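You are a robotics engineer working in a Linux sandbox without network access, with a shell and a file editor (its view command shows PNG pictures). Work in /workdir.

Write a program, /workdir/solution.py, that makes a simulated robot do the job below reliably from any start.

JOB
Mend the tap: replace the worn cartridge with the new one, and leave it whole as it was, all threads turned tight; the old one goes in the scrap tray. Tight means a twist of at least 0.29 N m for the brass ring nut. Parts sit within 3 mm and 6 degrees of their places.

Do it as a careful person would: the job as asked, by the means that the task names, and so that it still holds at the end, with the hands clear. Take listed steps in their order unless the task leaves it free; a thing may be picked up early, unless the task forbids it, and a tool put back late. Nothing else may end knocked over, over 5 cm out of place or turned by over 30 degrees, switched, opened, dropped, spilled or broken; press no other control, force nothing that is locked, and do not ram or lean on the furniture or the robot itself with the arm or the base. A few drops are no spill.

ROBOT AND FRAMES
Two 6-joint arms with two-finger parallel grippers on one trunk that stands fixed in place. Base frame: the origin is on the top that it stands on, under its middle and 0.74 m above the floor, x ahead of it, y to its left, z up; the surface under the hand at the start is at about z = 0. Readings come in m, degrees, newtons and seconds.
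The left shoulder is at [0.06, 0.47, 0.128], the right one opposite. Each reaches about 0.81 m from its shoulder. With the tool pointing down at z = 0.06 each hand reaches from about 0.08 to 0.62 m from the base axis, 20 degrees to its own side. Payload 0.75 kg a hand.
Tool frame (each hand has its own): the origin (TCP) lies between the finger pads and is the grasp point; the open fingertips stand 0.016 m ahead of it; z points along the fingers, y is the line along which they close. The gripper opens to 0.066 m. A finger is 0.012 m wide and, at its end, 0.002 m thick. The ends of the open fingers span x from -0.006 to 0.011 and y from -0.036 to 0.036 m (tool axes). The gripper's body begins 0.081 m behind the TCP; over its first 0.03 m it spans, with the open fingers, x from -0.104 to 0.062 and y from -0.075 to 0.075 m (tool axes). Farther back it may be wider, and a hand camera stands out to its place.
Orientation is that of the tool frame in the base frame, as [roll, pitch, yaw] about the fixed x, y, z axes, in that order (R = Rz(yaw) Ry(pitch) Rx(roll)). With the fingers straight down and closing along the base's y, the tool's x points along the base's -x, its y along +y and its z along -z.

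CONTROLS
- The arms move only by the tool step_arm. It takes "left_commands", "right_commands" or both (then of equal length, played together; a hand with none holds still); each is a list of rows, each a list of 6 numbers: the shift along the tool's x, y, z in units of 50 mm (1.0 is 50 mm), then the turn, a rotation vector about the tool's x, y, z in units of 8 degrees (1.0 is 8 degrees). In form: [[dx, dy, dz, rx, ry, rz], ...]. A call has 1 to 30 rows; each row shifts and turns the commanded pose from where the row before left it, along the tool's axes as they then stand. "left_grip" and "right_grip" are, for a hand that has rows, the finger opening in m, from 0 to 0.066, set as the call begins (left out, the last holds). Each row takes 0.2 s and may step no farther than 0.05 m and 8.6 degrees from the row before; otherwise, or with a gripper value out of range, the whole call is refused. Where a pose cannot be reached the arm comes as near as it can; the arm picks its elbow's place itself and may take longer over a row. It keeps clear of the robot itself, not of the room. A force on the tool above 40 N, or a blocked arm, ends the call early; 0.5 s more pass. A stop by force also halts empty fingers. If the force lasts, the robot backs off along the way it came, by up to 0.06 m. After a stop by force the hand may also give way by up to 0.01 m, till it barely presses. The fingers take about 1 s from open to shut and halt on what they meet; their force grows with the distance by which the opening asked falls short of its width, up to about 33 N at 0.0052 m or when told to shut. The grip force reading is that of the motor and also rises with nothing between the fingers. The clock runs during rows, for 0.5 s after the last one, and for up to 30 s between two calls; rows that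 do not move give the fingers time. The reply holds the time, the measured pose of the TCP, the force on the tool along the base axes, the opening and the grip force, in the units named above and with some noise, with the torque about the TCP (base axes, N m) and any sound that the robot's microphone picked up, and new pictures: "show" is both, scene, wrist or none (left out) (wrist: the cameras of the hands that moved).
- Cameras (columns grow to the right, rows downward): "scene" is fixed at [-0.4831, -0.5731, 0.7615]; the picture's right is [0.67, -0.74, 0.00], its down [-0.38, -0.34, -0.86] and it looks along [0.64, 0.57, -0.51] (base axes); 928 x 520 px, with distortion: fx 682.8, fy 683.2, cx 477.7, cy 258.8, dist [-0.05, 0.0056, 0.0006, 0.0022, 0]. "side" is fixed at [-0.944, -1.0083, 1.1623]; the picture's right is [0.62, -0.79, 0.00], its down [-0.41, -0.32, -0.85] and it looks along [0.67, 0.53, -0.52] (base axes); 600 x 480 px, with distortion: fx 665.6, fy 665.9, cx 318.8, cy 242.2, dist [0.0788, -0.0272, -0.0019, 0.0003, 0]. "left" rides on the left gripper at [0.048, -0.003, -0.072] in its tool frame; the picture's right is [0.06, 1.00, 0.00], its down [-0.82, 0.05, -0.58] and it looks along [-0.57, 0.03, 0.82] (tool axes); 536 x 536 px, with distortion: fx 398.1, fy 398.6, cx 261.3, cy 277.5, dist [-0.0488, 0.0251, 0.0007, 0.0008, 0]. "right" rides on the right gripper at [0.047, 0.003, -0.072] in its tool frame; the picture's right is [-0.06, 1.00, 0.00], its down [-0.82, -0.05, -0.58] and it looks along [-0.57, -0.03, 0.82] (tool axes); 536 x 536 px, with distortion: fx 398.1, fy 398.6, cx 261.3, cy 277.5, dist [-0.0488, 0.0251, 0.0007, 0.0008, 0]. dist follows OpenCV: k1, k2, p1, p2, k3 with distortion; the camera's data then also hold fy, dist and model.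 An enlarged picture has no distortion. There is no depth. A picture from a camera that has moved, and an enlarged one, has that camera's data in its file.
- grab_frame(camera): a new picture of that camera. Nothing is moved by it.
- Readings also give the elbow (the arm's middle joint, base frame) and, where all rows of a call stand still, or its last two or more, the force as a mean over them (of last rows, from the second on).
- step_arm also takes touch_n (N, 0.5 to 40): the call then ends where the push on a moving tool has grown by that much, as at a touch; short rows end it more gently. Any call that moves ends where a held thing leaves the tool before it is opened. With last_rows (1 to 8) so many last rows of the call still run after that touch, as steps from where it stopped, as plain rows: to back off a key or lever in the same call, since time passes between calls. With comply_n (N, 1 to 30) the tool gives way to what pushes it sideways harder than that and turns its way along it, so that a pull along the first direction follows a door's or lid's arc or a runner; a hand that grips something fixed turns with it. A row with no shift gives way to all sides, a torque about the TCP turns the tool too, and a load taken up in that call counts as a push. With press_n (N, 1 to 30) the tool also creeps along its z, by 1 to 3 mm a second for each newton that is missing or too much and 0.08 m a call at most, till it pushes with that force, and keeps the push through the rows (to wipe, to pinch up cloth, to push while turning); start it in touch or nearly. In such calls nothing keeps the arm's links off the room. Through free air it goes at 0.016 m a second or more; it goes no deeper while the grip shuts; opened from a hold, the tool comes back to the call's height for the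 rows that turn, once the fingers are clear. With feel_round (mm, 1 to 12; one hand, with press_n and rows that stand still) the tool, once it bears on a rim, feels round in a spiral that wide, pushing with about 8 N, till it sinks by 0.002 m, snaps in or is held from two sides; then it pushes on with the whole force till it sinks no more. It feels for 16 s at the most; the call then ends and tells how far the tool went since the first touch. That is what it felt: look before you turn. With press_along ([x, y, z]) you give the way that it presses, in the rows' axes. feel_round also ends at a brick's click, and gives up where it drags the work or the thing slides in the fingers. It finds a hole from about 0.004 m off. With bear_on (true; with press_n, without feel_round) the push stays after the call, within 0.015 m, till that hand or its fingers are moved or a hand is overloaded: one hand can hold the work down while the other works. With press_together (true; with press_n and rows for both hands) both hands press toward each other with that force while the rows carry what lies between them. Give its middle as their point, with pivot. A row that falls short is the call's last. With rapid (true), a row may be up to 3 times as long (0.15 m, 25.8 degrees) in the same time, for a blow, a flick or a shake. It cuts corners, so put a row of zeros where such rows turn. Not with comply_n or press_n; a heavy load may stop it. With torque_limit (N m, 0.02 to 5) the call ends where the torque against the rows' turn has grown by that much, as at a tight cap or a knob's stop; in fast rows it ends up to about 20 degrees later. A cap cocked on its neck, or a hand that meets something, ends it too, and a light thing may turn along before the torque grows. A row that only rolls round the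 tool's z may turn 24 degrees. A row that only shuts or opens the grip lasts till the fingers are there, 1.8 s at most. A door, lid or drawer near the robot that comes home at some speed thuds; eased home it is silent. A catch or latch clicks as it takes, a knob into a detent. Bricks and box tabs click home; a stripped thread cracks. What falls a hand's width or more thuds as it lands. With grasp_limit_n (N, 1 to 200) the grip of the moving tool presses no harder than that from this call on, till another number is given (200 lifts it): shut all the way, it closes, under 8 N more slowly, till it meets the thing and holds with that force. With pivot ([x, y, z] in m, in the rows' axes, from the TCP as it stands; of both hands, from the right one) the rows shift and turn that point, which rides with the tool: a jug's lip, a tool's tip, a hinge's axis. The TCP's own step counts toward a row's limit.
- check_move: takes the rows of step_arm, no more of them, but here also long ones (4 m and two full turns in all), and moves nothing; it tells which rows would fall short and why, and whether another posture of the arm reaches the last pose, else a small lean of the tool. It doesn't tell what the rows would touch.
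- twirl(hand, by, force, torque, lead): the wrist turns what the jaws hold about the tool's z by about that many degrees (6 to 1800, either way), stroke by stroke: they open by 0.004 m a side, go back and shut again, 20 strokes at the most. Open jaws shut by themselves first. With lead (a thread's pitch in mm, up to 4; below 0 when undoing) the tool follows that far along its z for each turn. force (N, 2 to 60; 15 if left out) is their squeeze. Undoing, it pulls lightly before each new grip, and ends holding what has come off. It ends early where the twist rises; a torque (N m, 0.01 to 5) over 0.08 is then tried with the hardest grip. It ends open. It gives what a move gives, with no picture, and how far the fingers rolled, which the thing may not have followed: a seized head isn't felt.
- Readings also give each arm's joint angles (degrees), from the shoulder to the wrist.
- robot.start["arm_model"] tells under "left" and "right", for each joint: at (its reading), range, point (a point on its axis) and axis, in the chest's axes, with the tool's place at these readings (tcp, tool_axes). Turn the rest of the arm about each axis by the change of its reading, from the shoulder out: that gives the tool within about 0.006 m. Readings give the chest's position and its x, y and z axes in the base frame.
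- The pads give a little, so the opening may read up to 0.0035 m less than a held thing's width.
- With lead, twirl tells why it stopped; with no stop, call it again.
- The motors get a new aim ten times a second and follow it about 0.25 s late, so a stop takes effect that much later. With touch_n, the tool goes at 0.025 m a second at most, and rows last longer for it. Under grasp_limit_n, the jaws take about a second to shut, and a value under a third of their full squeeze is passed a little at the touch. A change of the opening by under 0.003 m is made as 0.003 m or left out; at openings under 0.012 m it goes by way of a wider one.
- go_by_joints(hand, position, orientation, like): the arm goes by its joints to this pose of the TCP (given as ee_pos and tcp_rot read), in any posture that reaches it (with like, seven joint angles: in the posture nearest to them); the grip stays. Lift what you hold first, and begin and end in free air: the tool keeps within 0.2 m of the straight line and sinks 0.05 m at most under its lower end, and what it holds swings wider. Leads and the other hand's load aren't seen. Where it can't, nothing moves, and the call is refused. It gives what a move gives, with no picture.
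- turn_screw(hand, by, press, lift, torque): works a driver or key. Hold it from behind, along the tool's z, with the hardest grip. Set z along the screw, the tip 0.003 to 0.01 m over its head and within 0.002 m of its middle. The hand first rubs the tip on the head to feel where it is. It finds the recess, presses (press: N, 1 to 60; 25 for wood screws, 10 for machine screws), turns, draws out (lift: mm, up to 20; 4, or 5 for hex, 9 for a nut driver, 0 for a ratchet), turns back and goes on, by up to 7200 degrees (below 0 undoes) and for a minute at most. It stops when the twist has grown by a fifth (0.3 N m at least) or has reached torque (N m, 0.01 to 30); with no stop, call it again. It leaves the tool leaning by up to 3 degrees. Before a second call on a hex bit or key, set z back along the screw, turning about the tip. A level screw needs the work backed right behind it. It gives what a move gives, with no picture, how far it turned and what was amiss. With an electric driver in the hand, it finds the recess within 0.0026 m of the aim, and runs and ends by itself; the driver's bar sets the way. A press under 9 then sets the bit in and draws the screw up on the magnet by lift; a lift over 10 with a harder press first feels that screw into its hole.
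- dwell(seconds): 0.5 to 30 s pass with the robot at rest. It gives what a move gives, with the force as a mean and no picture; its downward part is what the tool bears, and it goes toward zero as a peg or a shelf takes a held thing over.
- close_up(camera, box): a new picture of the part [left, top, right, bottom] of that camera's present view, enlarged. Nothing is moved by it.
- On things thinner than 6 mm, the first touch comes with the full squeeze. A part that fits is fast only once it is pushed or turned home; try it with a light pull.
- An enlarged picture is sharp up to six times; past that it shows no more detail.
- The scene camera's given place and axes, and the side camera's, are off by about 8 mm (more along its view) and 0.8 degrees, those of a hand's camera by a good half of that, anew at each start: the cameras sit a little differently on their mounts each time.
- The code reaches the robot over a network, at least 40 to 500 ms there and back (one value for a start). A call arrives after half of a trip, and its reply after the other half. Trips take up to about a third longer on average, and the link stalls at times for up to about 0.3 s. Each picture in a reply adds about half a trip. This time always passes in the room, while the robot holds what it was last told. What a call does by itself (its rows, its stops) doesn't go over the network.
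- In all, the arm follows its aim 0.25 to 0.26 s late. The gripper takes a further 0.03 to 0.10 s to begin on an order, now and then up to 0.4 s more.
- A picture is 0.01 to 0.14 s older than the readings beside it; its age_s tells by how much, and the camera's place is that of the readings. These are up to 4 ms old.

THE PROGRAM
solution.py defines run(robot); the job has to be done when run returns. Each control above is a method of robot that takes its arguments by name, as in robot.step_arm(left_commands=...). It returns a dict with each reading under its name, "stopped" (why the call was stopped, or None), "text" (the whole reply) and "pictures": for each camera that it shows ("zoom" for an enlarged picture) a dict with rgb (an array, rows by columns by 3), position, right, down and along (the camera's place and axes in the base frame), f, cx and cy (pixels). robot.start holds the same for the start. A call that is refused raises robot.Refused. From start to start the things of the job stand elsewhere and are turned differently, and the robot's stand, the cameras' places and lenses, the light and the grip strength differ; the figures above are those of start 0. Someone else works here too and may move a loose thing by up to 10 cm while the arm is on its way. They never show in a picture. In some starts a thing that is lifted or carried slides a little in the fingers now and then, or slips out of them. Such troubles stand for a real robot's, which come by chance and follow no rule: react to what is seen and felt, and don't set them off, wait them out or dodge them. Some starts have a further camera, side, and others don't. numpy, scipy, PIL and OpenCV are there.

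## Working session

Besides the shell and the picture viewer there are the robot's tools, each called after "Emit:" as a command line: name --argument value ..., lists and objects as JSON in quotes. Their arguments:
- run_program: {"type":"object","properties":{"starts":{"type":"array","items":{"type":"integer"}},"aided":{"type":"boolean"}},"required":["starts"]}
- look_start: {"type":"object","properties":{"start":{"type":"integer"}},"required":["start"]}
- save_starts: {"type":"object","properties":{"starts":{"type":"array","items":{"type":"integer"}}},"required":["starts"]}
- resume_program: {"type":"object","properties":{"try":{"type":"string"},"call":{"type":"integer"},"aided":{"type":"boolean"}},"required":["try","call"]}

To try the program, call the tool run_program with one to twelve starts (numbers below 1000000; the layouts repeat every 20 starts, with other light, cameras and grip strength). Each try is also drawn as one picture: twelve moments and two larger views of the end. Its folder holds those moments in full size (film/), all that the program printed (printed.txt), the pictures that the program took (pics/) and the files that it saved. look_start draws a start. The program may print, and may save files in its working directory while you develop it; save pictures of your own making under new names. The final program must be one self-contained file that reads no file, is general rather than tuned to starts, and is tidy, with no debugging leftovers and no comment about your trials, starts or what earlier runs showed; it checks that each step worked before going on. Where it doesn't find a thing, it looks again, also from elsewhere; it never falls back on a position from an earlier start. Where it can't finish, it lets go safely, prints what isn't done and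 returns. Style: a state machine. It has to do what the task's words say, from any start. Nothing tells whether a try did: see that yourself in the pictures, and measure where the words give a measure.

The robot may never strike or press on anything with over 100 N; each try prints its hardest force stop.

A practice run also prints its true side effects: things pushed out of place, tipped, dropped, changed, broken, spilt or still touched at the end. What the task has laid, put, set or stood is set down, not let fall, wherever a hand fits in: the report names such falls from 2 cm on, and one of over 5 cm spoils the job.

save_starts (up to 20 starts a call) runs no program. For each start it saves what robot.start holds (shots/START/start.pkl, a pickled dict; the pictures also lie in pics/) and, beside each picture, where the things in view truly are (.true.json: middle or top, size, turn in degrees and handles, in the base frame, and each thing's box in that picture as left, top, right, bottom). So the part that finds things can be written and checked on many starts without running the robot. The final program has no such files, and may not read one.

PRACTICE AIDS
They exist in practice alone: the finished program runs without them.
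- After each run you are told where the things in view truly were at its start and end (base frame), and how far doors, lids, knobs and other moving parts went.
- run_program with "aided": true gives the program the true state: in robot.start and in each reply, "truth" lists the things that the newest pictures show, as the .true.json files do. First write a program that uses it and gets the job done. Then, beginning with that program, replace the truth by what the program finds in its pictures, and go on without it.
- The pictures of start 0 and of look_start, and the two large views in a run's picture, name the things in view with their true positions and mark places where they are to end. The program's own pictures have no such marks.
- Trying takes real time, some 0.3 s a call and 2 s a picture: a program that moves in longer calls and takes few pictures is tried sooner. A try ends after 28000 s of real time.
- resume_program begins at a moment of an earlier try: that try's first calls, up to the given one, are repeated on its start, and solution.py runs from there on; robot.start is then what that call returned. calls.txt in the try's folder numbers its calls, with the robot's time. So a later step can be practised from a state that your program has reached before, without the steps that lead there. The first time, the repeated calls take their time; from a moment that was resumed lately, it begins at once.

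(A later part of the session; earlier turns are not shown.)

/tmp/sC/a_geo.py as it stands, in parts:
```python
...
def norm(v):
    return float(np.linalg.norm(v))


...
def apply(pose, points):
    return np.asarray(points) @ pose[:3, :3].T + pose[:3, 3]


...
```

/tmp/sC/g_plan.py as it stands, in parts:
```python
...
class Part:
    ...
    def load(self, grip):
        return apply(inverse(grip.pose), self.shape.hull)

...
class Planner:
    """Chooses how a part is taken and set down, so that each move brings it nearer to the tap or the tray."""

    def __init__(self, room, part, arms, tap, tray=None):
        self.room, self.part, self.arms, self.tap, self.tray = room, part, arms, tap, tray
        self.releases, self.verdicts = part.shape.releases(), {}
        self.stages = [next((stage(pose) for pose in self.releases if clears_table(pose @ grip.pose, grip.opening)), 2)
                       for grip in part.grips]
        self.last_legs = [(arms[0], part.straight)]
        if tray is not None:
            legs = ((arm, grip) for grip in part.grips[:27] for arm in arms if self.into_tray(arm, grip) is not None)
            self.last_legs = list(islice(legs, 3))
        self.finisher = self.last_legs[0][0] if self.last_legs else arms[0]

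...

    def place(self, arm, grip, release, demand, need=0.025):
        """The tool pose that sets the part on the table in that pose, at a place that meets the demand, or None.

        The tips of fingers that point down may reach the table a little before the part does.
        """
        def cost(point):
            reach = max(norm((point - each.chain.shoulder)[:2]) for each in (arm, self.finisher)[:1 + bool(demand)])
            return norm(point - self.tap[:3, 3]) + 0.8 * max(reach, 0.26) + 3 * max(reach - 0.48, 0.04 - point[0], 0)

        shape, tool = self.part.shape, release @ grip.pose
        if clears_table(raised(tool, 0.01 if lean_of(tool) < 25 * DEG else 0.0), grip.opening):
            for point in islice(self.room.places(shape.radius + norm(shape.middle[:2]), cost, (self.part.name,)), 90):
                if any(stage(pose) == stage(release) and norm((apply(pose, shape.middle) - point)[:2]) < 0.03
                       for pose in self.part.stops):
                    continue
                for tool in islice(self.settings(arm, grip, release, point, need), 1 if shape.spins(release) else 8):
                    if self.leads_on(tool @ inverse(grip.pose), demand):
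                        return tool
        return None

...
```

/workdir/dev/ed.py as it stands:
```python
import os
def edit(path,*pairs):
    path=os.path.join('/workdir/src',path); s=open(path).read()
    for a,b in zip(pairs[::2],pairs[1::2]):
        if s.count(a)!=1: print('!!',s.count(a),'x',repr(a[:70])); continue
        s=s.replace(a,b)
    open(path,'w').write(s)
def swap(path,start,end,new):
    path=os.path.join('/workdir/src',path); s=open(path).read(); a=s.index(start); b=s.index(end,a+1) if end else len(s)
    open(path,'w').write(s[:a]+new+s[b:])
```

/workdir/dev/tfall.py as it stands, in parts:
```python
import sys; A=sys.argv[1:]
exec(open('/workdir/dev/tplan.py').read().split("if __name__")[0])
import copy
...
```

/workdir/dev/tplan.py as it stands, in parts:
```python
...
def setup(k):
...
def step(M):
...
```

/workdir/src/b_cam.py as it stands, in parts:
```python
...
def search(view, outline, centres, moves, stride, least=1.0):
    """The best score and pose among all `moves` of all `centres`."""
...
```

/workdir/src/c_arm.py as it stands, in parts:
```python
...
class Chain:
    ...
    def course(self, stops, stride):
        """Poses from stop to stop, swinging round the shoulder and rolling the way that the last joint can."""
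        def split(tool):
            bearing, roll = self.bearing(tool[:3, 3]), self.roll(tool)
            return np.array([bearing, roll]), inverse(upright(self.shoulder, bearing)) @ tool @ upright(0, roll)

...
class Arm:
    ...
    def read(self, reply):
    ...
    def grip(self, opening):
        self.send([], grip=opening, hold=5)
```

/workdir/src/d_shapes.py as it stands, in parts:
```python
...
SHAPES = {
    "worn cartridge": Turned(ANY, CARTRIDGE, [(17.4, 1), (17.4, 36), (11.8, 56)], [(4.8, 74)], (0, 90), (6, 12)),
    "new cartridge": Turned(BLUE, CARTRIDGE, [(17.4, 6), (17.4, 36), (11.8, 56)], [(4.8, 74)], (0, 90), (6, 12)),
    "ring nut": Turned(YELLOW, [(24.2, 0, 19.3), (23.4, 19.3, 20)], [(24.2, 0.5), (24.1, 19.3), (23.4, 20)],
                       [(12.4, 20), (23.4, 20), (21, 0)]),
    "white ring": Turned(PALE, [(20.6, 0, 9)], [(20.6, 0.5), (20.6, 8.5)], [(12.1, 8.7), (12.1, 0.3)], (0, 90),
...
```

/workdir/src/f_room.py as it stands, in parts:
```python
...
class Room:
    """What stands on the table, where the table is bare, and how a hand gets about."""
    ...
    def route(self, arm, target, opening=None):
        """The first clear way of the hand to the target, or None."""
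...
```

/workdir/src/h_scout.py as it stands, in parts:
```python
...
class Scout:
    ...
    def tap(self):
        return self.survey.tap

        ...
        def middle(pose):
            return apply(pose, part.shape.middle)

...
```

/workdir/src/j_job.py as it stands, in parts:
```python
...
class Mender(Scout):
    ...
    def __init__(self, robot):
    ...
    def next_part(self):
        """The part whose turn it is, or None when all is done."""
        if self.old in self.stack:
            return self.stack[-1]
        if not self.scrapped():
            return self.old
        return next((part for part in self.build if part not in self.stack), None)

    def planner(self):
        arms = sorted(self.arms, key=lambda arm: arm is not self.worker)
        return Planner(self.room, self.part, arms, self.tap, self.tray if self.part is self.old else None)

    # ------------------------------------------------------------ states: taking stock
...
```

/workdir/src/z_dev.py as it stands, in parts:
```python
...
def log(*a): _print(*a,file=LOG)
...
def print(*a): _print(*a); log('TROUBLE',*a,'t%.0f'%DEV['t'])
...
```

```bash
cd /workdir; cat > dev/drops.py <<'E'
import pickle,glob,re,sys,numpy as np
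for d in sorted(glob.glob('runs/0[23]*_start*')):
    if int(d[5:8])<int(sys.argv[1]): continue
    try: R=pickle.load(open(d+'/rec.pkl','rb'))
    except Exception: continue
    st=None
    for l in open(d+'/log.txt'):
        if l.startswith('=='): st=l.strip()
        if l.startswith('TROUBLE') and ('left the tool' in l or 'left the fingers' in l):
            t=float(l.split()[-1][1:]); row=re.search(r'row (\d+)',l)
            def known(rs):
                K={}
                for r in rs:
                    for x in r['truth'] or []:
                        if 'centre' in x: K[x['name']]=np.array(x['centre'])
                return K
            a=known([r for r in R if r['t']<t]); b=known([r for r in R if t<r['t']<t+30])
            mv=['%s z%.2f->%.2f d%.2f'%(n.split()[-1],a[n][2],b[n][2],np.linalg.norm((a[n]-b[n])[:2])) for n in b if n in a and np.linalg.norm(a[n]-b[n])>0.004]
            print(d[5:],st[3:].split(' t')[0],'dt%.0f'%(t-float(st.split(' t')[-1].split()[0])),row and row.group(1),mv)
E
python3 dev/drops.py 26; grep -n "TROUBLE\|^==" runs/035_start65/log.txt | grep -n "new cart" | cut -c1-130
```

```text
028_start17 lay_down new cartridge dt3 6 ['cartridge z0.06->0.02 d0.05']
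030_start32 lay_down button dt5 8 ['button z0.21->0.01 d0.10']
031_start45 put_on lever dt2 4 ['lever z0.05->0.02 d0.00']
032_start47 lay_down worn cartridge dt5 17 ['cartridge z0.16->0.02 d0.22']
033_start56 unscrew ring nut dt140 6 ['nut z0.11->0.12 d0.00']
034_start62 put_on new cartridge dt3 6 ['cartridge z0.07->0.02 d0.05']
034_start63 put_on lever dt3 5 ['lever z0.05->0.02 d0.08']
035_start65 pick_up new cartridge dt32 6 ['cartridge z0.04->0.04 d0.19']
035_start65 pick_up new cartridge dt18 6 ['cartridge z0.04->0.04 d0.18']
035_start66 lay_down lever dt5 14 ['lever z0.19->0.01 d0.11', 'button z0.01->-0.73 d0.83']
035_start66 put_on new cartridge dt5 16 ['cartridge z0.06->0.02 d0.10']
19:338:== pick_up new cartridge t652 cpu30
21:352:== recover new cartridge t684 cpu31
22:354:== lay_down new cartridge t688 cpu31
23:374:TROUBLE lay_down: the new cartridge does not meet the table where it should t715
24:375:== recover new cartridge t715 cpu31
25:377:== lay_down new cartridge t719 cpu31
26:381:== lay_down new cartridge t726 cpu32
27:403:TROUBLE lay_down: the new cartridge does not meet the table where it should t755
28:404:== recover new cartridge t755 cpu32
29:406:== lay_down new cartridge t759 cpu32
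30:410:== lay_down new cartridge t762 cpu33
31:414:== lay_down new cartridge t771 cpu33
32:434:== find new cartridge t813 cpu34
33:439:== pick_up new cartridge t826 cpu35
34:443:== find new cartridge t830 cpu36
35:454:== pick_up new cartridge t861 cpu38
36:465:== lay_down new cartridge t882 cpu39
37:479:== pick_up new cartridge t912 cpu40
39:492:== recover new cartridge t930 cpu40
40:494:== lay_down new cartridge t934 cpu40
41:501:TROUBLE lay_down: the new cartridge does not meet the table where it should t949
42:502:== recover new cartridge t949 cpu41
43:504:== lay_down new cartridge t953 cpu41
44:508:== lay_down new cartridge t964 cpu41
45:521:== pick_up new cartridge t987 cpu42
46:532:== put_on new cartridge t1013 cpu42
47:565:== press_home new cartridge t1066 cpu43
48:605:== inspect new cartridge t1125 cpu43
```

```bash
cd /workdir; sed -n 338,520p runs/035_start65/log.txt | grep -v "      step" | cut -c1-215
```

```text
== pick_up new cartridge t652 cpu30
  WAY left grip 0 lean 0 (x-0.00 y+0.00) from tilt 0 cpu30
    travel right [  31.6 -612.1  331.3] tilt[0.3 0.4] hd0 t658
    travel left [-136.9  -20.6  121.2] tilt[0.7 0.4] hd-143 t664
    part#59 0.79 d [-2.4 -3.4  2.4] [0.  0.  0.6] at [-137.4  -25.7    0.4] tilt[0. 0.] hd38 tilt 0 [([0.134, 0.126, 0.038], 0.0, -129.0, 0)]
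    settle [-138.1  -24.4  104. ] tilt[0.1 0.5] hd-142 miss [-0.7  1.2 -1.4]
    part#60 0.85 d [-0.4  0.5  0.3] [0.  0.  0.7] at [-137.7  -25.1    0.7] tilt[0. 0.] hd39 tilt 0 [([0.134, 0.126, 0.038], 0.0, -129.0, 0)]
    settle [-137.6  -24.9  104.7] tilt[-0.   0.1] hd-141 miss [ 0.1  0.2 -1. ]
    settle [-137.4  -24.8   76.9] tilt[-0.1  0.1] hd-141 miss [0.3 0.3 0.1]
    settle [-137.3  -25.1   56.8] tilt[ 0.1 -0.1] hd-141 miss [ 0.4 -0.   0. ]
    grip 0 -> 22.4 33.4
    ! t684 stopped in row 6 (left hand): the held thing left the tool; the commanded pose is now the measured one ['stopped in row 6 (left hand): the held thing left the tool; the commanded pose is now the measured 
    FORGET [-0.1  2.9  2.7 -0.1 -5.3  0.1] [ 78.2   5.1 111.6  -2.3  64.1 -64.6]
TROUBLE pick_up: the left arm was stopped: stopped in row 6 (left hand): the held thing left the tool; the commanded pose is now the measured one t684
== recover new cartridge t684 cpu31
    grip 0 -> 8.9 33.3
== lay_down new cartridge t688 cpu31
  PLACE left [189.9 330.2  55.9] lean 0 (x-0.00 y+0.00) tilt 0 cpu31
    travel left [-83.5 184.1  81.3] tilt[0.  0.4] hd-59 t693
    held#61 0.17  d [-0.6 -0.3 -0.4] [-0.1 -0.   0.5] tilt 0 [([0.198, 0.31, 0.045], 0.007, -46.0, 55)]
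    settle [-84.2 184.7  73. ] tilt[0.2 0.2] hd-60 miss [-0.4 -0.1  0.1]
    push to 35.9 (4,) left -1.6 [-83.8 186.6  34.3] tilt[-0.   0.1] hd-59 F 3.1 held [-83.8 186.6 -21.6] tilt[ 0.  -0.1] hd121
TROUBLE lay_down: the new cartridge does not meet the table where it should t715
== recover new cartridge t715 cpu31
    grip 0 -> 8.6 32.9
== lay_down new cartridge t719 cpu31
  PLACE left [160.   70.2  55.9] lean 0 (x-0.00 y+0.00) tilt 0 cpu31
    travel left [-112.2  -75.3   80.1] tilt[-0.1 -0.1] hd-105 t726
    held#62 0.36 SLID d [-22.8   0.  -14.2] [ -0.  -20.2  -0.2] tilt 20 [([0.15, 0.043, 0.063], 0.04, -32.0, 86)]
== lay_down new cartridge t726 cpu32
  PLACE left [158.2  76.9  47.1] lean 20 (x+0.35 y-0.00) tilt 0 cpu32
    travel left [-115.7  -69.5   72.3] tilt[-5.6 18.9] hd-74 t730
    held#63 0.34  d [ 0. -0.  0.] [-0.  0. -0.] tilt 0 [([0.162, 0.057, 0.045], 0.011, -48.0, 66)]
    settle [-113.   -69.    63.9] tilt[-5.5 18.9] hd-74 miss [ 0.3 -0.3 -0.2]
    push to 27.1 (4,) left -0.9 [-113.4  -68.    26.2] tilt[-5.3 18.9] hd-75 F 4.7 held [-111.5  -75.   -20.9] tilt[-0.1  0.2] hd106
TROUBLE lay_down: the new cartridge does not meet the table where it should t755
== recover new cartridge t755 cpu32
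    grip 0 -> 8.6 32.6
== lay_down new cartridge t759 cpu32
  PLACE left [240.   37.2  47.1] lean 20 (x+0.35 y-0.00) tilt 0 cpu32
    travel left [ -29.  -107.8   75.2] tilt[ 0.1 19.4] hd-90 t762
    held#64 0.39 SLID d [-22.4  -0.1  -2.6] [ -0. -24.   0.] tilt 24 [([0.242, 0.014, 0.067], 0.041, 33.0, 99)]
== lay_down new cartridge t762 cpu33
  PLACE left [ 84.5 117.2  59.7] lean 44 (x+0.70 y-0.00) tilt 0 cpu33
    travel left [-187.6  -27.2   82.7] tilt[ 34.5 -19.2] hd151 t771
    held#65 0.50 SLID d [-17.7   0.1  -9.5] [ -0.  -16.1  -0.1] tilt 17 [([0.067, 0.136, 0.058], 0.024, -174.0, 68)]
== lay_down new cartridge t771 cpu33
  PLACE left [291.2 434.7  69.5] lean 60 (x+0.87 y-0.00) tilt 0 cpu33
    travel left [ 15.5 291.4  93.4] tilt[ 12.6 -47.7] hd105 t788
    held#66 0.26  d [-1.   0.3 -0.4] [ 0.   0.1 -0.1] tilt 1 [([0.28, 0.45, 0.065], 0.025, 127.0, 51)]
    settle [ 16.4 290.6  85.5] tilt[ 12.8 -48. ] hd105 miss [-0.2  0.4 -1.1]
    push to 49.5 (4,) left 5.4 [ 16.9 289.4  54.9] tilt[ 13.2 -48.3] hd105 F 12.7 held [ 15.5 293.9 -14.7] tilt[0.2 0.6] hd-74
    grip 45 -> 44.9 0.0
    part#67 0.18 d [-3.5  5.4 -0.8] [-0.  0. -0.] at [ 12.  299.3 -15.4] tilt[-0.  0.] hd-75 tilt 0 [([0.281, 0.448, 0.018], -0.002, -164.0, 90)]
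== find new cartridge t813 cpu34
    travel left [-19.4 258.4 163. ] tilt[-1.2  0. ] hd48 t818
    travel left [-35.7 301.  166. ] tilt[0.1 0.4] hd-8 t822
    travel left [ -6.3 337.2 163. ] tilt[-0.2 -0.1] hd-62 t826
  MADE OUT [68, 69, 70] 46 0.76 [286.6 444.1  16. ] tilt 90 cpu 1 [([0.281, 0.448, 0.018], 90)]
== pick_up new cartridge t826 cpu35
  WAY left grip 174 lean 12 (x+0.21 y-0.00) from tilt 90 cpu35
    travel left [ 18.3 274.9  77.4] tilt[-3.7 11.5] hd-73 t830
    part#71 0.13 d [-21.2 -15.2  -0.1] [-0.   0.  -1.8] at [-19.8 320.2  15.9] tilt[ 14.6 -55.4] hd15 tilt 90 [([0.28, 0.536, 0.018], -0.007, 157.0, 90)]
== find new cartridge t830 cpu36
    travel left [-21.  261.1 165.6] tilt[ 0.3 -0.1] hd49 t836
    travel left [-37.8 305.7 166.7] tilt[ 0.3 -0. ] hd-6 t840
    travel left [-12.8 343.9 163.5] tilt[-0.5  0.3] hd-61 t844
  MADE OUT [72, 73, 74] 46 0.28 [284.2 429.4  21.5] tilt 90 cpu 1 [([0.28, 0.536, 0.018], 90)]
    travel left [-29.7 303.9 241.7] tilt[ 0.2 -0.1] hd-6 t849
    strays#75 [array([290.9, 543.1])]
    travel left [  2.6 350.8 163.9] tilt[-0.3  0.1] hd73 t853
    travel left [-33.  382.  167.2] tilt[0.5 0.1] hd18 t857
    travel left [-23.8 429.5 164.3] tilt[-0.3  0.1] hd-37 t861
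  MADE OUT [76, 77, 78] 46 0.72 [285.3 534.3  17.5] tilt 90 cpu 1 [([0.28, 0.536, 0.018], 90)]
== pick_up new cartridge t861 cpu38
  WAY left grip 151 lean 42 (x-0.67 y+0.00) from tilt 90 cpu39
    travel left [-14.9 341.5  72. ] tilt[14.4 35.3] hd67 t869
    part#79 0.81 d [ 2.4 -3.5  2. ] [-0.  -0.   0.2] at [ 27.2 420.6  19.5] tilt[-22.6 -52.6] hd-23 tilt 90 [([0.28, 0.536, 0.018], -0.007, 157.0, 90)]
    settle [ -4.5 348.1  60.3] tilt[15.  35.2] hd67 miss [-0.2  0.7 -0.1]
    part#80 0.82 d [ 0.6  0.1 -0. ] [ 0.  0. -0.] at [ 27.9 420.7  19.5] tilt[-22.7 -52.6] hd-23 tilt 90 [([0.28, 0.536, 0.018], -0.007, 157.0, 90)]
    settle [ -4.5 348.1  60.3] tilt[15.  35.2] hd67 miss [-0.8  0.6 -0.1]
    settle [  1.  360.7  45. ] tilt[15.5 35.2] hd66 miss [-0.9  0.2  0.4]
    settle [  7.1 372.9  29.5] tilt[15.3 35.1] hd67 miss [-0.2  0.  -0.2]
    grip 0 -> 22.4 33.0
    held#81 0.62  d [-0.2 -0.8  1. ] [0.  0.5 1.2] tilt 89 [([0.282, 0.535, 0.049], 0.024, 156.0, 90)]
== lay_down new cartridge t882 cpu39
  PLACE left [ 71.4 124.9  53.2] lean 47 (x+0.74 y+0.02) tilt 0 cpu39
    travel left [-203.4  -18.8   74.3] tilt[ 36.4 -20.5] hd151 t895
    held#82 0.63  d [-0.1 -0.7  1.3] [0.  0.7 1.1] tilt 0 [([0.079, 0.128, 0.057], 0.019, -83.0, 1)]
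    settle [-200.1  -22.4   70.3] tilt[ 36.6 -20.8] hd151 miss [ 0.6 -1.1 -0.1]
    push to 33.3 (4,) left 20.7 [-200.1  -22.5   54.1] tilt[ 36.9 -21.1] hd151 F 11.7 held [-190.9  -28.     0.8] tilt[-0.4  0.5] hd61
    grip 45 -> 44.6 0.0
    part#83 0.92 d [-0.6  1.3  0.3] [0.  0.  0.8] at [-191.6  -27.     1.2] tilt[-0. -0.] hd61 tilt 0 [([0.083, 0.125, 0.038], 0.0, -83.0, 0)]
== pick_up new cartridge t912 cpu40
  WAY left grip 0 lean 0 (x-0.00 y+0.00) from tilt 0 cpu40
    travel left [-190.   -28.7  123.7] tilt[0.4 0.9] hd-164 t917
    part#84 0.83 d [1.8 1.8 0.5] [0.  0.  0.9] at [-189.1  -26.4    1.3] tilt[-0. -0.] hd16 tilt 0 [([0.083, 0.125, 0.038], 0.0, -83.0, 0)]
    settle [-188.2  -25.3  105.3] tilt[-0.1  0.2] hd-164 miss [ 0.9  1.1 -1. ]
    part#85 0.85 d [-0.2 -0.3 -0.8] [0.  0.  0.4] at [-189.3  -26.7    0.5] tilt[-0. -0.] hd17 tilt 0 [([0.083, 0.125, 0.038], 0.0, -83.0, 0)]
    settle [-188.9  -26.5  105.7] tilt[ 0.  -0.2] hd-163 miss [0.4 0.1 0.2]
    settle [-189.2  -25.8   77.9] tilt[ 0.1 -0.2] hd-163 miss [0.1 0.9 1.4]
    settle [-189.2  -26.4   56.5] tilt[0.1 0. ] hd-163 miss [ 0.1  0.3 -0. ]
    grip 0 -> 22.4 33.1
    ! t930 stopped in row 6 (left hand): the held thing left the tool; the commanded pose is now the measured one ['stopped in row 6 (left hand): the held thing left the tool; the commanded pose is now the measured 
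    FORGET [ 0.   2.6  3.   0.  -5.5  1. ] [ 86.5   4.4 112.7  -2.5  63.9 -79. ]
TROUBLE pick_up: the left arm was stopped: stopped in row 6 (left hand): the held thing left the tool; the commanded pose is now the measured one t930
== recover new cartridge t930 cpu40
    grip 0 -> 8.9 33.0
== lay_down new cartridge t934 cpu40
  PLACE left [240.   30.   55.8] lean 0 (x-0.00 y+0.00) tilt 0 cpu40
    travel left [ -31.7 -115.2   81.8] tilt[0. 0.] hd-104 t938
    held#86 0.23  d [ 0.   0.4 -0.1] [-0.1  0.1 -0.5] tilt 0 [([0.24, 0.036, 0.04], 0.003, -25.0, 1)]
    settle [ -30.8 -117.    73.6] tilt[ 0.2 -0.3] hd-104 miss [ 0.3 -2.1  0.8]
    push to 35.8 (4,) left 37.5 [ -30.6 -117.    73.3] tilt[ 0.2 -0.3] hd-104 F 25.7 held [ -30.5 -117.3   17.5] tilt[-0.2  0.3] hd76
TROUBLE lay_down: the new cartridge does not meet the table where it should t949
== recover new cartridge t949 cpu41
    grip 0 -> 8.9 32.9
== lay_down new cartridge t953 cpu41
  PLACE left [250.  450.   55.8] lean 0 (x-0.00 y+0.00) tilt 0 cpu41
    travel left [-29.6 307.5  74.7] tilt[-1.9  0.6] hd-59 t964
    held#87 0.82 SLID d [-0.9  0.3 16.7] [-0.2 -1.9 -0.7] tilt 1 [([0.237, 0.457, 0.038], 0.0, 20.0, 1)]
== lay_down new cartridge t964 cpu41
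  PLACE left [160.1 221.5  72.5] lean 2 (x+0.03 y-0.00) tilt 0 cpu41
    travel left [-114.1   78.3   91.9] tilt[-0.5 -1. ] hd90 t971
    held#88 0.80  d [-0.  -0.   0.2] [ 0.   0.2 -0. ] tilt 1 [([0.156, 0.228, 0.055], 0.017, 169.0, 1)]
    settle [-112.7   76.4   91.5] tilt[ 0.4 -2. ] hd90 miss [-0.   0.7  1.8]
    push to 52.7 (4,) left 21.1 [-112.3   73.7   73.8] tilt[ 0.2 -2.4] hd90 F 20.4 held [-112.3   71.6    1.1] tilt[-0.   0.6] hd-89
    grip 45 -> 44.6 0.1
    part#89 0.87 d [0.3 0.6 0. ] [-0.   0.  -0.9] at [-112.1   72.     1.2] tilt[-0.  0.] hd-90 tilt 0 [([0.158, 0.223, 0.038], 0.0, 169.0, 0)]
```

```bash
cd /workdir; cat dev/tplan.py; cat dev/smoke.py; grep -h "PLACE" runs/035_start6[789]/log.txt runs/035_start70/log.txt | cut -c1-90
```

```text
# offline planner test: tplan.py nominal|fall layouts...
import sys,glob,time,pickle,json
for f in sorted(glob.glob('/workdir/src/[a-y]_*.py')): exec(open(f).read())
np.set_printoptions(precision=0, suppress=True, linewidth=200)
def truth(k):
    T={}
    for f in glob.glob(f'/workdir/shots/{k}/pics/*.true.json'):
        for t in json.load(open(f))['things']: T.setdefault(t['name'],{}).update(t)
    return T
def fake_move(arm,*targets,grip=None,**k):
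    for p in arm.chain.course([arm.pose,*targets],0.04): arm.q=arm.joints_for(p,arm.q)
    assert norm(step_of(inverse(arm.pose)@targets[-1]))<1e-3,'IK'
    lim=arm.chain.limits
    if ((arm.q<lim[:,0])|(arm.q>lim[:,1])).any(): print('   LIMIT',arm.q/DEG)
    if grip is not None: arm.width=grip
Arm.move=fake_move
def setup(k):
    st=pickle.load(open(f'/workdir/shots/{k}/start.pkl','rb')); M=Mender(type('R',(),dict(start=st))); T=truth(k)
    tap=upright(np.r_[T['chrome dome']['centre'][:2],0],(T['chrome dome']['yaw']+90)*DEG)
    M.survey=type('S',(),dict(tap=tap)); M.place_tap()
    L=T['tap leaflet']; M.room.set_leaflet(upright(np.r_[L['centre'][:2],0],(L['yaw']+90)*DEG))
    t=T.get('scrap tray',dict(top=[0.2,-0.25],yaw=0)); M.tray=upright(np.r_[t['top'][:2],0],t['yaw']*DEG); M.room.set_tray(M.tray)
    V=[View(p) for p in st['pictures'].values()]
    M.room.chart(V,tap); M.put(M.new,upright(np.r_[T['new cartridge']['centre'][:2],0]))
    M.worker=M.nearest(tap[:3,3]+[0,1e-4,0]); M.arm=M.worker
    for a in M.arms: M.park(a)
    M.seek_tray=lambda:None
    return M
def hold(M,tool,grip):
    p=M.part; fake_move(M.arm,tool); p.grip=p.taken=grip; M.arm.load=p.load(grip); M.arm.width=grip.width; M.room.solids.pop(p.name,None)
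    foot=p.shape.lowest(M.held_pose()); rise=M.stack_top()+.014-foot if M.over_tap(M.held_pose()) else .03
    if p in M.stack: M.stack.remove(p)
    fake_move(M.arm,M.arm.chain.drawn_in(raised(tool,rise)))
def lay(M):
    p,arm=M.part,M.arm; tool=M.place_for(); pose=tool@inverse(p.grip.pose)
    M.room.travel(arm,raised(tool,0.045 if p is M.old else .025)); fake_move(arm,tool); g=p.grip; arm.width=g.opening; arm.load=NO_POINTS
    p.stops.append(pose); t=tilt_of(pose); rest=min(p.shape.rests(),key=lambda a:abs(tilt_of(a)-t)+(0.5 if tilt_of(a)>t+.02 else 0))
    if abs(tilt_of(rest)-t)>DEG:
        ax=unit(np.cross(UP,pose[:3,2])); A=turn(ax*(tilt_of(rest)-t))@pose[:3,:3]
        pose=frame(apply(pose,p.shape.middle)*[1,1,0])@p.shape.resting(A)
    M.put(p,pose); fake_move(arm,backed(tool,p.hover(g)))
    return '>%s%s t%.0f l%.0f'%(arm.hand[0],pose[:2,3]*100,t/DEG,lean_of(tool)/DEG)
def pick(M):
    p=M.part; arm,grip,tool=M.planner().way(due=p is M.next_part())
    M.room.travel(M.use(arm),backed(tool,p.hover(grip)+.02),grip.opening); hold(M,tool,grip)
    return '<%s l%.0f'%(arm.hand[0],lean_of(tool)/DEG)
def step(M):
    p=M.part=M.next_part()
    if p in M.stack:
        if p is M.nut: lo,hi=M.stroke(); tool=M.nut_tool(hi); M.use(M.worker); s='stroke%.0f '%((hi-lo)/DEG)
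        else: tool=M.stance(p.tools(p.pose,p.straight),p.straight.opening); s=''
        M.room.travel(M.arm,at_height(tool,max(M.stack_top()+TIP+.014,tool[2,3]+p.hover(p.straight))),p.straight.opening); hold(M,tool,p.straight)
        return s+lay(M)
    s=pick(M)
    if not M.fit_to_go_on(): return s+lay(M)
    tool=M.stance(p.tools(M.seat(p),p.grip),p.grip.opening,M.arm.load); seat=tool@inverse(p.grip.pose)
    M.room.travel(M.arm,at_height(seat,M.stack_top()+.014)@p.grip.pose); fake_move(M.arm,tool); M.stack.append(p); M.arm.load=NO_POINTS; M.put(p,M.seat(p)); fake_move(M.arm,backed(tool,p.hover(p.straight)))
    return s+'ON'
if __name__=='__main__':
  for k in map(int,sys.argv[2:]):
    t0=time.time(); M=setup(k); out=[]
    try:
        while M.next_part() and len(out)<24: p=M.next_part(); out.append(p.name[:4]+':'+step(M))
    except Trouble as e: out.append('TROUBLE %s'%e)
    print(k,M.worker.hand,'%.0fs'%(time.time()-t0),' '.join(x.replace(' t0 l0','').replace(' l0','') for x in out),flush=True)
# runs solution.py against a frozen robot, to catch plain crashes
import pickle,runpy,os,signal
os.makedirs('/tmp/smoke',exist_ok=True); os.chdir('/tmp/smoke')
st=pickle.load(open('/workdir/shots/0/start.pkl','rb'))
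class R:
    start=st
    class Refused(Exception): pass
    def step_arm(s,**k): return dict(st,stopped=None)
    def grab_frame(s,camera): return dict(st)
signal.alarm(40); signal.signal(signal.SIGALRM,lambda *a:(print('ran 40 s'),os._exit(0)))
runpy.run_path('/workdir/solution.py')['run'](R())
  PLACE left [230.1 270.1  25.9] lean 0 (x+0.00 y-0.00) tilt 0 cpu23
  PLACE left [107.5 282.9  23.6] lean 0 (x-0.00 y+0.00) tilt 0 cpu24
  PLACE left [309.6 270.2  31.4] lean 0 (x-0.01 y+0.00) tilt 0 cpu25
  PLACE left [239.7 340.6  18.3] lean 1 (x+0.01 y+0.00) tilt 0 cpu26
  PLACE left [ 60.9 210.3  18.4] lean 0 (x-0.00 y+0.00) tilt 0 cpu27
  PLACE left [159.6   1.1  56.8] lean 1 (x+0.02 y+0.00) tilt 0 cpu29
  PLACE right [ 119.  -162.5   61.5] lean 0 (x+0.00 y-0.00) tilt 0 cpu30
  PLACE left [312.1 361.8  33.4] lean 1 (x+0.01 y+0.00) tilt 0 cpu33
  PLACE right [ 190.5 -129.6   26.8] lean 0 (x-0.00 y-0.00) tilt 0 cpu25
  PLACE right [ 140.  -234.6   24.7] lean 0 (x-0.01 y-0.00) tilt 0 cpu26
  PLACE right [ 219.1 -200.9   32. ] lean 0 (x-0.01 y-0.00) tilt 0 cpu27
  PLACE right [  70.9 -200.4   19. ] lean 1 (x+0.02 y-0.00) tilt 0 cpu28
  PLACE right [ 249.9 -281.6   20.7] lean 0 (x+0.00 y-0.00) tilt 0 cpu29
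  PLACE right [ 350.9 -105.5   60.8] lean 2 (x-0.03 y+0.00) tilt 0 cpu31
  PLACE right [ 342.6 -111.    69.9] lean 2 (x-0.04 y-0.00) tilt 0 cpu31
  PLACE left [109.7  79.6  56.8] lean 0 (x+0.01 y+0.00) tilt 0 cpu34
  PLACE left [219.9 260.2  26. ] lean 0 (x+0.00 y-0.00) tilt 0 cpu24
  PLACE left [132.6 271.6  23.3] lean 0 (x-0.00 y-0.00) tilt 0 cpu25
  PLACE left [290.4 280.3  32.1] lean 0 (x+0.00 y+0.00) tilt 0 cpu26
  PLACE left [220.1 329.8  18.2] lean 1 (x+0.01 y-0.00) tilt 0 cpu27
  PLACE left [279.9 389.1  19. ] lean 0 (x-0.01 y-0.00) tilt 0 cpu28
  PLACE left [159.3   2.2  57.4] lean 1 (x+0.01 y-0.00) tilt 0 cpu30
  PLACE right [ 124.1 -136.8   60.4] lean 0 (x+0.01 y+0.00) tilt 0 cpu31
  PLACE left [ 51.  280.2  26. ] lean 0 (x+0.00 y+0.00) tilt 0 cpu22
  PLACE left [231.4  -2.3  25. ] lean 0 (x-0.00 y-0.00) tilt 0 cpu23
  PLACE left [-19.8 290.2  31.6] lean 0 (x-0.01 y+0.00) tilt 0 cpu24
  PLACE left [190.  619.1  18.2] lean 0 (x-0.00 y+0.00) tilt 0 cpu25
  PLACE left [248.8 668.8  19.7] lean 0 (x-0.00 y-0.00) tilt 0 cpu27
  PLACE left [170.4 -50.4  57.5] lean 3 (x+0.05 y+0.00) tilt 0 cpu28
  PLACE right [ 125.1 -186.9   60.5] lean 0 (x+0.00 y+0.00) tilt 0 cpu30
```

```bash
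cd /workdir; cat > dev/tover.py <<'E'
import sys; sys.argv=['x','nominal']
exec(open('/workdir/dev/tplan.py').read().split("if __name__")[0])
gaps=[]; far=[]
_tr=Room.travel
def tr(s,arm,target,opening=None):
    if len(arm.load):
        pts=np.concatenate([apply(t,arm.load) for t in arm.chain.course([arm.pose]+s.route(arm,target),0.02)])
        g=[(min(np.linalg.norm(pts[:,:2]-q[:2],axis=1).min() for q in np.concatenate([x.points for x in sol])[::3]),n) for n,sol in s.solids.items() if n in SHAPES and sol[0].points[:,2].min()<0.03]
        if g: gaps.append((*min(g),M.part.name))
    _tr(s,arm,target,opening)
Room.travel=tr
for k in range(20):
    t0=time.time(); M=setup(k); out=[]; n=len(gaps)
    try:
        while M.next_part() and len(out)<24: p=M.next_part(); out.append(p.name[:4]+':'+step(M))
    except Trouble as e: out.append('TROUBLE %s'%e)
    print(k,len(out),' '.join(x.replace(' t0 l0','').replace(' l0','') for x in out if '>' in x or 'TROU' in x)[:190],flush=True)
g=np.array([x[0] for x in gaps]); print('carries',len(g),'gap<1cm',(g<.01).sum(),'<2.5',(g<.025).sum(),'<4',(g<.04).sum())
print(Counter((x[2],x[1]) for x in gaps if x[0]<.015).most_common())
E
time python3 dev/tover.py
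```

```text
0 13 butt:>l[25. 30.] leve:>l[ 5. 30.] dome:>l[31. 34.] whit:>l[23.  3.] ring:stroke220 >l[33.  3.] worn:>l[16. -0.] worn:<r>r[ 29. -18.]
1 13 butt:>l[26. 21.] leve:>l[18. 25.] dome:>l[27. 28.] whit:>l[35. 29.] ring:stroke220 >l[30. 36.] worn:>l[16. -0.] worn:<r>r[ 17. -12.]
2 14 butt:>l[21. 16.] leve:>l[13. 24.] dome:>l[22. 23.] whit:>l[ 8. 18.] ring:stroke220 >l[ 5. 26.] worn:>l[14. -2.] worn:<r>r[ 16. -15.] new :<r>r[14. -2.]
3 14 butt:>l[21. 16.] leve:>l[17. 27.] dome:>l[14. 19.] whit:>l[31. 17.] ring:stroke220 >l[26. 28.] worn:>l[9. 6.] worn:<r>r[ 14. -13.] new :<l l12>l[ 6. 21.] t0 l12
4 14 butt:>l[26. 21.] leve:>l[18. 25.] dome:>l[27. 28.] whit:>l[ 9. 22.] ring:stroke220 >l[30. 36.] worn:>l[14. -0.] worn:<r>r[ 21. -12.] new :<l l12>l[34. 24.] t0 l12
5 13 butt:>l[24. 28.] leve:>l[24. 41.] dome:>l[ 5. 21.] whit:>l[ 4. 29.] ring:stroke220 >l[39. 14.] worn:>l[16. -0.] worn:<r>r[34. -9.]
6 13 butt:>l[20. 26.] leve:>l[11. 27.] dome:>l[29. 28.] whit:>l[30. 36.] ring:stroke220 >l[22. 39.] worn:>l[16. -0.] worn:<r>r[ 20. -18.]
7 13 butt:>l[19. 27.] leve:>l[10. 27.] dome:>l[32. 28.] whit:>l[27. 35.] ring:stroke220 >l[39. 22.] worn:>l[16. -0.] worn:<r>r[ 12. -16.]
8 13 butt:>l[16. 13.] leve:>l[12. 24.] dome:>l[ 9. 16.] whit:>l[22. 23.] ring:stroke220 >l[ 4. 23.] worn:>l[11. -7.] worn:<r>r[ 34. -11.]
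9 13 butt:>l[25. 29.] leve:>l[24. 43.] dome:>l[18. 30.] whit:>l[17.  3.] ring:stroke220 >l[26. 51.] worn:>l[23. -1.] worn:<r>r[ 12. -13.]
10 13 butt:>l[ 5. 28.] leve:>l[20.  2.] dome:>l[-2. 28.] whit:>l[26. 68.] ring:stroke220 >l[-10.  31.] worn:>l[  4. -10.] t6 l6 worn:<r>r[ 12. -19.]
11 13 butt:>l[18. 27.] leve:>l[ 8. 28.] dome:>l[29. 35.] whit:>l[34. 27.] ring:stroke220 >l[18. 34.] worn:>l[16. -0.] worn:<r>r[ 18. -15.]
12 13 butt:>l[20. 26.] leve:>l[25. 33.] dome:>l[13. 27.] whit:>l[ 6. 21.] ring:stroke220 >l[31. 39.] worn:>l[16. -0.] worn:<r>r[ 20. -25.]
13 14 butt:>l[21. 16.] leve:>l[17. 27.] dome:>l[14. 19.] whit:>l[31. 17.] ring:stroke220 >l[26. 28.] worn:>l[9. 6.] worn:<r>r[ 16. -14.] new :<l l12>l[10. 12.] t0 l12
14 13 butt:>l[16. 21.] leve:>l[21. 29.] dome:>l[ 9. 22.] whit:>l[11. 30.] ring:stroke220 >l[25. 36.] worn:>l[13. -2.] worn:<r>r[  6. -15.]
15 14 butt:>l[26. 21.] leve:>l[18. 25.] dome:>l[27. 28.] whit:>l[ 9. 22.] ring:stroke220 >l[22. 35.] worn:>l[17. -0.] worn:<r>r[ 31. -13.] new :<l l6>l[29. 38.] t0 l6
16 13 butt:>l[13. 26.] leve:>l[23. 61.] dome:>l[ 6. 28.] whit:>l[-2. 29.] ring:stroke220 >l[25. 69.] worn:>l[16.  0.] worn:<r>r[ 12. -14.]
17 13 butt:>l[26. 21.] leve:>l[18. 25.] dome:>l[27. 28.] whit:>l[35. 24.] ring:stroke220 >l[30. 36.] worn:>l[33. -2.] worn:<r>r[18. -8.]
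18 13 butt:>l[22. 18.] leve:>l[ 5. 24.] dome:>l[26. 24.] whit:>l[12. 28.] ring:stroke220 >l[31. 17.] worn:>l[33.  0.] worn:<r>r[ 18. -26.]
19 13 butt:>l[26. 21.] leve:>l[18. 25.] dome:>l[27. 28.] whit:>l[35. 24.] ring:stroke220 >l[30. 36.] worn:>l[17. -0.] worn:<r>r[ 38. -16.]
carries 265 gap<1cm 91 <2.5 112 <4 147
[(('dome', 'button'), 24), (('lever', 'button'), 22), (('ring nut', 'white ring'), 12), (('ring nut', 'dome'), 9), (('ring nut', 'lever'), 8), (('white ring', 'lever'), 7), (('white ring', 'dome'), 6), (('ring nut', 'button'), 3), (('worn cartridge', 'new cartridge'), 2), (('white ring', 'button'), 2), (('worn cartridge', 'white ring'), 1), (('new cartridge', 'dome'), 1), (('dome', 'new cartridge'), 1), (('white ring', 'new cartridge'), 1), (('lever', 'new cartridge'), 1)]
real	1m8.491s
user	1m7.704s
sys	0m0.253s
```

```bash
cd /workdir; PYTHONPATH=/workdir/dev python3 - <<'E'
from ed import *
edit('g_plan.py','''    def __init__(self, room, part, arms, tap, tray=None):
        self.room, self.part, self.arms, self.tap, self.tray = room, part, arms, tap, tray
''','''    def __init__(self, room, part, arms, tap, tray, loose):
        self.room, self.part, self.arms, self.tap, self.tray = room, part, arms, tap, tray
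        self.loose = np.array([apply(other.pose, other.shape.middle) - tap[:3, 3] for other in loose]).reshape(-1, 3)
''','''    def place(self, arm, grip, release, demand, need=0.025):
''','''    def crowding(self, point):
        """How far the part, on its way between the tap and the point, comes over the other loose parts."""
        way, shape = (point - self.tap[:3, 3])[:2], self.part.shape
        nearest = np.clip(self.loose[:, :2] @ way / (way @ way), 0, 1)[:, None] * way
        gaps = np.linalg.norm(self.loose[:, :2] - nearest, axis=1)
        return np.maximum(0.055 + shape.radius + norm(shape.middle[:2]) - gaps, 0).sum()

    def place(self, arm, grip, release, demand, need=0.025):
''','''            return norm(point - self.tap[:3, 3]) + 0.8 * max(reach, 0.26) + 3 * max(reach - 0.48, 0.04 - point[0], 0)
''','''            return norm(point - self.tap[:3, 3]) + 0.8 * max(reach, 0.26) + 3 * max(reach - 0.48, 0.04 - point[0], 0) \\
                + 3 * self.crowding(point)
''')
edit('j_job.py','''        return Planner(self.room, self.part, arms, self.tap, self.tray if self.part is self.old else None)
''','''        loose = [part for part in self.build if part is not self.part and part not in self.stack]
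        return Planner(self.room, self.part, arms, self.tap, self.tray if self.part is self.old else None, loose)
''')
E
time python3 dev/tover.py
```

```text
0 13 butt:>l[25. 30.] leve:>l[ 5. 30.] dome:>l[31. 34.] whit:>l[23.  3.] ring:stroke220 >l[33.  3.] worn:>l[16. -0.] worn:<r>r[ 29. -18.]
1 13 butt:>l[26. 21.] leve:>l[10. 16.] dome:>l[34. 25.] whit:>l[16. 22.] ring:stroke220 >l[24. 28.] worn:>l[14. -0.] worn:<r>r[ 17. -12.]
2 14 butt:>l[21. 16.] leve:>l[10. 17.] dome:>l[26. 22.] whit:>l[11. 25.] ring:stroke220 >l[19. 27.] worn:>l[14. -2.] worn:<r>r[ 16. -15.] new :<r>r[14. -2.]
3 14 butt:>l[21. 16.] leve:>l[10. 17.] dome:>l[32. 28.] whit:>l[31. 17.] ring:stroke220 >l[23. 23.] worn:>l[38. -2.] t12 l12 worn:<r>r[ 14. -13.] new :<l l12>l[13. 24.] t0 l12
4 14 butt:>l[26. 21.] leve:>l[10. 16.] dome:>l[34. 23.] whit:>l[16. 22.] ring:stroke220 >l[25. 28.] worn:>l[14. -0.] worn:<r>r[ 21. -12.] new :<l l12>l[12. -1.] t0 l12
5 13 butt:>l[24. 28.] leve:>l[17.  2.] dome:>l[39. 15.] whit:>l[ 4. 25.] ring:stroke220 >l[28. 34.] worn:>l[25.  2.] worn:<r>r[34. -9.]
6 13 butt:>l[20. 26.] leve:>l[ 5. 21.] dome:>l[29. 28.] whit:>l[11. 27.] ring:stroke220 >l[17.  3.] worn:>l[29. -0.] worn:<r>r[ 20. -18.]
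7 13 butt:>l[19. 27.] leve:>l[32. 31.] dome:>l[ 7. 23.] whit:>l[26. 37.] ring:stroke220 >l[41. 18.] worn:>l[16. -0.] worn:<r>r[ 12. -16.]
8 13 butt:>l[16. 13.] leve:>l[ 7. 14.] dome:>l[34.  8.] whit:>l[18. 19.] ring:stroke220 >l[26. 23.] worn:>l[11. -7.] worn:<r>r[ 34. -11.]
9 13 butt:>l[25. 29.] leve:>l[39.  7.] dome:>l[15. 28.] whit:>l[18.  3.] ring:stroke220 >l[28. 39.] worn:>l[23. -2.] worn:<r>r[ 12. -13.]
10 13 butt:>l[ 5. 28.] leve:>l[20.  2.] dome:>l[-2. 28.] whit:>l[26. 68.] ring:stroke220 >l[42. 64.] worn:>l[  4. -10.] t6 l6 worn:<r>r[ 12. -19.]
11 13 butt:>l[18. 27.] leve:>l[28. 38.] dome:>l[ 6. 21.] whit:>l[33. 28.] ring:stroke220 >l[39. 19.] worn:>l[15. -0.] worn:<r>r[ 18. -15.]
12 13 butt:>l[20. 26.] leve:>l[30. 31.] dome:>l[ 6. 21.] whit:>l[23. 35.] ring:stroke220 >l[23.  3.] worn:>l[13.  0.] worn:<r>r[ 20. -25.]
13 14 butt:>l[21. 16.] leve:>l[32. 22.] dome:>l[ 9. 14.] whit:>l[26. 27.] ring:stroke220 >l[14. 21.] worn:>l[9. 6.] worn:<r>r[ 16. -14.] new :<l l12>l[19. 27.] t0 l12
14 13 butt:>l[16. 21.] leve:>l[22. 29.] dome:>l[ 5. 20.] whit:>l[ 9. 27.] ring:stroke220 >l[34.  4.] worn:>l[27. -2.] worn:<r>r[  6. -15.]
15 14 butt:>l[26. 21.] leve:>l[10. 16.] dome:>l[31. 26.] whit:>l[16. 22.] ring:stroke220 >l[15. -1.] worn:>l[23. -2.] worn:<r>r[ 31. -13.] new :<l l6>l[21. 28.] t0 l6
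16 13 butt:>l[13. 26.] leve:>l[-5. 29.] dome:>l[ 4. 28.] whit:>l[19. -1.] ring:stroke220 >l[24. 59.] worn:>l[18.  6.] worn:<r>r[ 12. -14.]
17 13 butt:>l[26. 21.] leve:>l[33. 27.] dome:>l[13. 20.] whit:>l[26. 30.] ring:stroke220 >l[18. 27.] worn:>l[33. -2.] worn:<r>r[18. -8.]
18 13 butt:>l[22. 18.] leve:>l[ 4. 23.] dome:>l[32. 18.] whit:>l[11. 27.] ring:stroke220 >l[26. 25.] worn:>l[33.  0.] worn:<r>r[ 18. -26.]
19 13 butt:>l[26. 21.] leve:>l[17. 22.] dome:>l[35. 23.] whit:>l[ 5. 14.] ring:stroke220 >l[25. 28.] worn:>l[14. -0.] worn:<r>r[ 38. -16.]
carries 265 gap<1cm 49 <2.5 68 <4 106
[(('ring nut', 'button'), 15), (('white ring', 'lever'), 10), (('white ring', 'button'), 6), (('worn cartridge', 'new cartridge'), 5), (('new cartridge', 'button'), 5), (('lever', 'new cartridge'), 3), (('worn cartridge', 'white ring'), 2), (('ring nut', 'dome'), 2), (('new cartridge', 'lever'), 1), (('white ring', 'new cartridge'), 1), (('ring nut', 'new cartridge'), 1), (('worn cartridge', 'ring nut'), 1)]
real	1m19.361s
user	1m19.006s
sys	0m0.230s
```

```bash
cd /workdir; PYTHONPATH=/workdir/dev python3 - <<'E'
from ed import *
edit('g_plan.py','''            return norm(point - self.tap[:3, 3]) + 0.8 * max(reach, 0.26) + 3 * max(reach - 0.48, 0.04 - point[0], 0) \\
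                + 3 * self.crowding(point)
''','''            return abs(norm(point - self.tap[:3, 3]) - distance) + 0.8 * max(reach, 0.26) \\
                + 3 * (max(reach - 0.48, 0.04 - point[0], 0) + self.crowding(point))
''','''        shape, tool = self.part.shape, release @ grip.pose
''','''        shape, tool = self.part.shape, release @ grip.pose
        distance = 2.2 * self.part.seat - 0.12
''')
E
time python3 dev/tover.py
```

```text
0 13 butt:>l[30. 38.] leve:>l[ 5. 30.] dome:>l[22.  2.] whit:>l[27. 31.] ring:stroke220 >l[33.  3.] worn:>l[14. -0.] worn:<r>r[ 29. -18.]
1 13 butt:>l[22. 31.] leve:>l[15. 23.] dome:>l[28. 24.] whit:>l[ 9. 16.] ring:stroke220 >l[36. 32.] worn:>l[14. -0.] worn:<r>r[ 17. -12.]
2 14 butt:>l[17. 26.] leve:>l[13. 19.] dome:>l[22. 18.] whit:>l[25. 26.] ring:stroke220 >l[ 3. 15.] worn:>l[14. -2.] worn:<r>r[ 16. -15.] new :<r>r[14. -2.]
3 14 butt:>l[17. 26.] leve:>l[13. 19.] dome:>l[22. 18.] whit:>l[32. 27.] ring:stroke220 >l[24. 29.] worn:>l[38. -2.] t12 l12 worn:<r>r[ 14. -13.] new :<l l12>l[32. 17.] t0 l12
4 14 butt:>l[22. 31.] leve:>l[15. 23.] dome:>l[28. 24.] whit:>l[ 9. 16.] ring:stroke220 >l[33. 31.] worn:>l[14. -0.] worn:<r>r[ 21. -12.] new :<l l12>l[12. -1.] t0 l12
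5 13 butt:>l[24. 38.] leve:>l[17.  2.] dome:>l[25. 28.] whit:>l[ 4. 25.] ring:stroke220 >l[39. 14.] worn:>l[25.  2.] worn:<r>r[34. -9.]
6 13 butt:>l[30. 38.] leve:>l[12. 27.] dome:>l[29. 28.] whit:>l[ 4. 14.] ring:stroke220 >l[17.  3.] worn:>l[29. -0.] worn:<r>r[ 20. -18.]
7 13 butt:>l[30. 38.] leve:>l[10. 27.] dome:>l[32. 28.] whit:>l[18. 28.] ring:stroke220 >l[39. 22.] worn:>l[16. -0.] worn:<r>r[ 12. -16.]
8 13 butt:>l[14. 22.] leve:>l[10. 14.] dome:>l[19. 16.] whit:>l[36. 10.] ring:stroke220 >l[ 5. 20.] worn:>l[11. -7.] worn:<r>r[ 34. -11.]
9 13 butt:>l[24. 38.] leve:>l[-2. 29.] dome:>l[18. 30.] whit:>l[18.  3.] ring:stroke220 >l[28. 44.] worn:>l[23. -2.] worn:<r>r[ 12. -13.]
10 13 butt:>l[ 4. 29.] leve:>l[20.  2.] dome:>l[-3. 28.] whit:>l[26. 68.] ring:stroke220 >l[42. 64.] worn:>l[  4. -10.] t6 l6 worn:<r>r[ 12. -19.]
11 13 butt:>l[30. 38.] leve:>l[10. 27.] dome:>l[34. 28.] whit:>l[23. 35.] ring:stroke220 >l[39. 17.] worn:>l[15. -0.] worn:<r>r[ 18. -15.]
12 13 butt:>l[30. 38.] leve:>l[17. 34.] dome:>l[12. 27.] whit:>l[30. 30.] ring:stroke220 >l[ 4. 21.] worn:>l[16. -0.] worn:<r>r[ 20. -25.]
13 14 butt:>l[17. 26.] leve:>l[25. 26.] dome:>l[21. 18.] whit:>l[10. 16.] ring:stroke220 >l[36. 25.] worn:>l[9. 6.] worn:<r>r[ 16. -14.] new :<l l12>l[16. 12.] t0 l12
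14 13 butt:>l[25. 33.] leve:>l[13. 29.] dome:>l[22. 25.] whit:>l[ 7. 23.] ring:stroke220 >l[ 1. 16.] worn:>l[27. -2.] worn:<r>r[  6. -15.]
15 14 butt:>l[22. 31.] leve:>l[15. 23.] dome:>l[28. 24.] whit:>l[ 9. 16.] ring:stroke220 >l[29. 33.] worn:>l[17. -0.] worn:<r>r[ 31. -13.] new :<l l6>l[16.  1.] t0 l6
16 13 butt:>l[13. 30.] leve:>l[-5. 29.] dome:>l[ 5. 28.] whit:>l[19. -1.] ring:stroke220 >l[30. 60.] worn:>l[18.  6.] worn:<r>r[ 12. -14.]
17 13 butt:>l[22. 31.] leve:>l[15. 23.] dome:>l[28. 24.] whit:>l[36. 25.] ring:stroke220 >l[ 2. 18.] worn:>l[33. -2.] worn:<r>r[18. -8.]
18 13 butt:>l[12. 26.] leve:>l[26. 25.] dome:>l[ 6. 20.] whit:>l[22. 42.] ring:stroke220 >l[34. 28.] worn:>l[33.  0.] worn:<r>r[ 18. -26.]
19 13 butt:>l[22. 31.] leve:>l[15. 23.] dome:>l[28. 24.] whit:>l[36. 25.] ring:stroke220 >l[ 9. 16.] worn:>l[14. -0.] worn:<r>r[ 38. -16.]
carries 265 gap<1cm 27 <2.5 40 <4 93
[(('ring nut', 'lever'), 8), (('ring nut', 'dome'), 6), (('worn cartridge', 'new cartridge'), 5), (('white ring', 'dome'), 2), (('lever', 'new cartridge'), 2), (('white ring', 'lever'), 2), (('worn cartridge', 'dome'), 1), (('white ring', 'new cartridge'), 1), (('ring nut', 'button'), 1), (('worn cartridge', 'white ring'), 1), (('ring nut', 'new cartridge'), 1)]
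real	1m19.886s
user	1m19.412s
sys	0m0.219s
```

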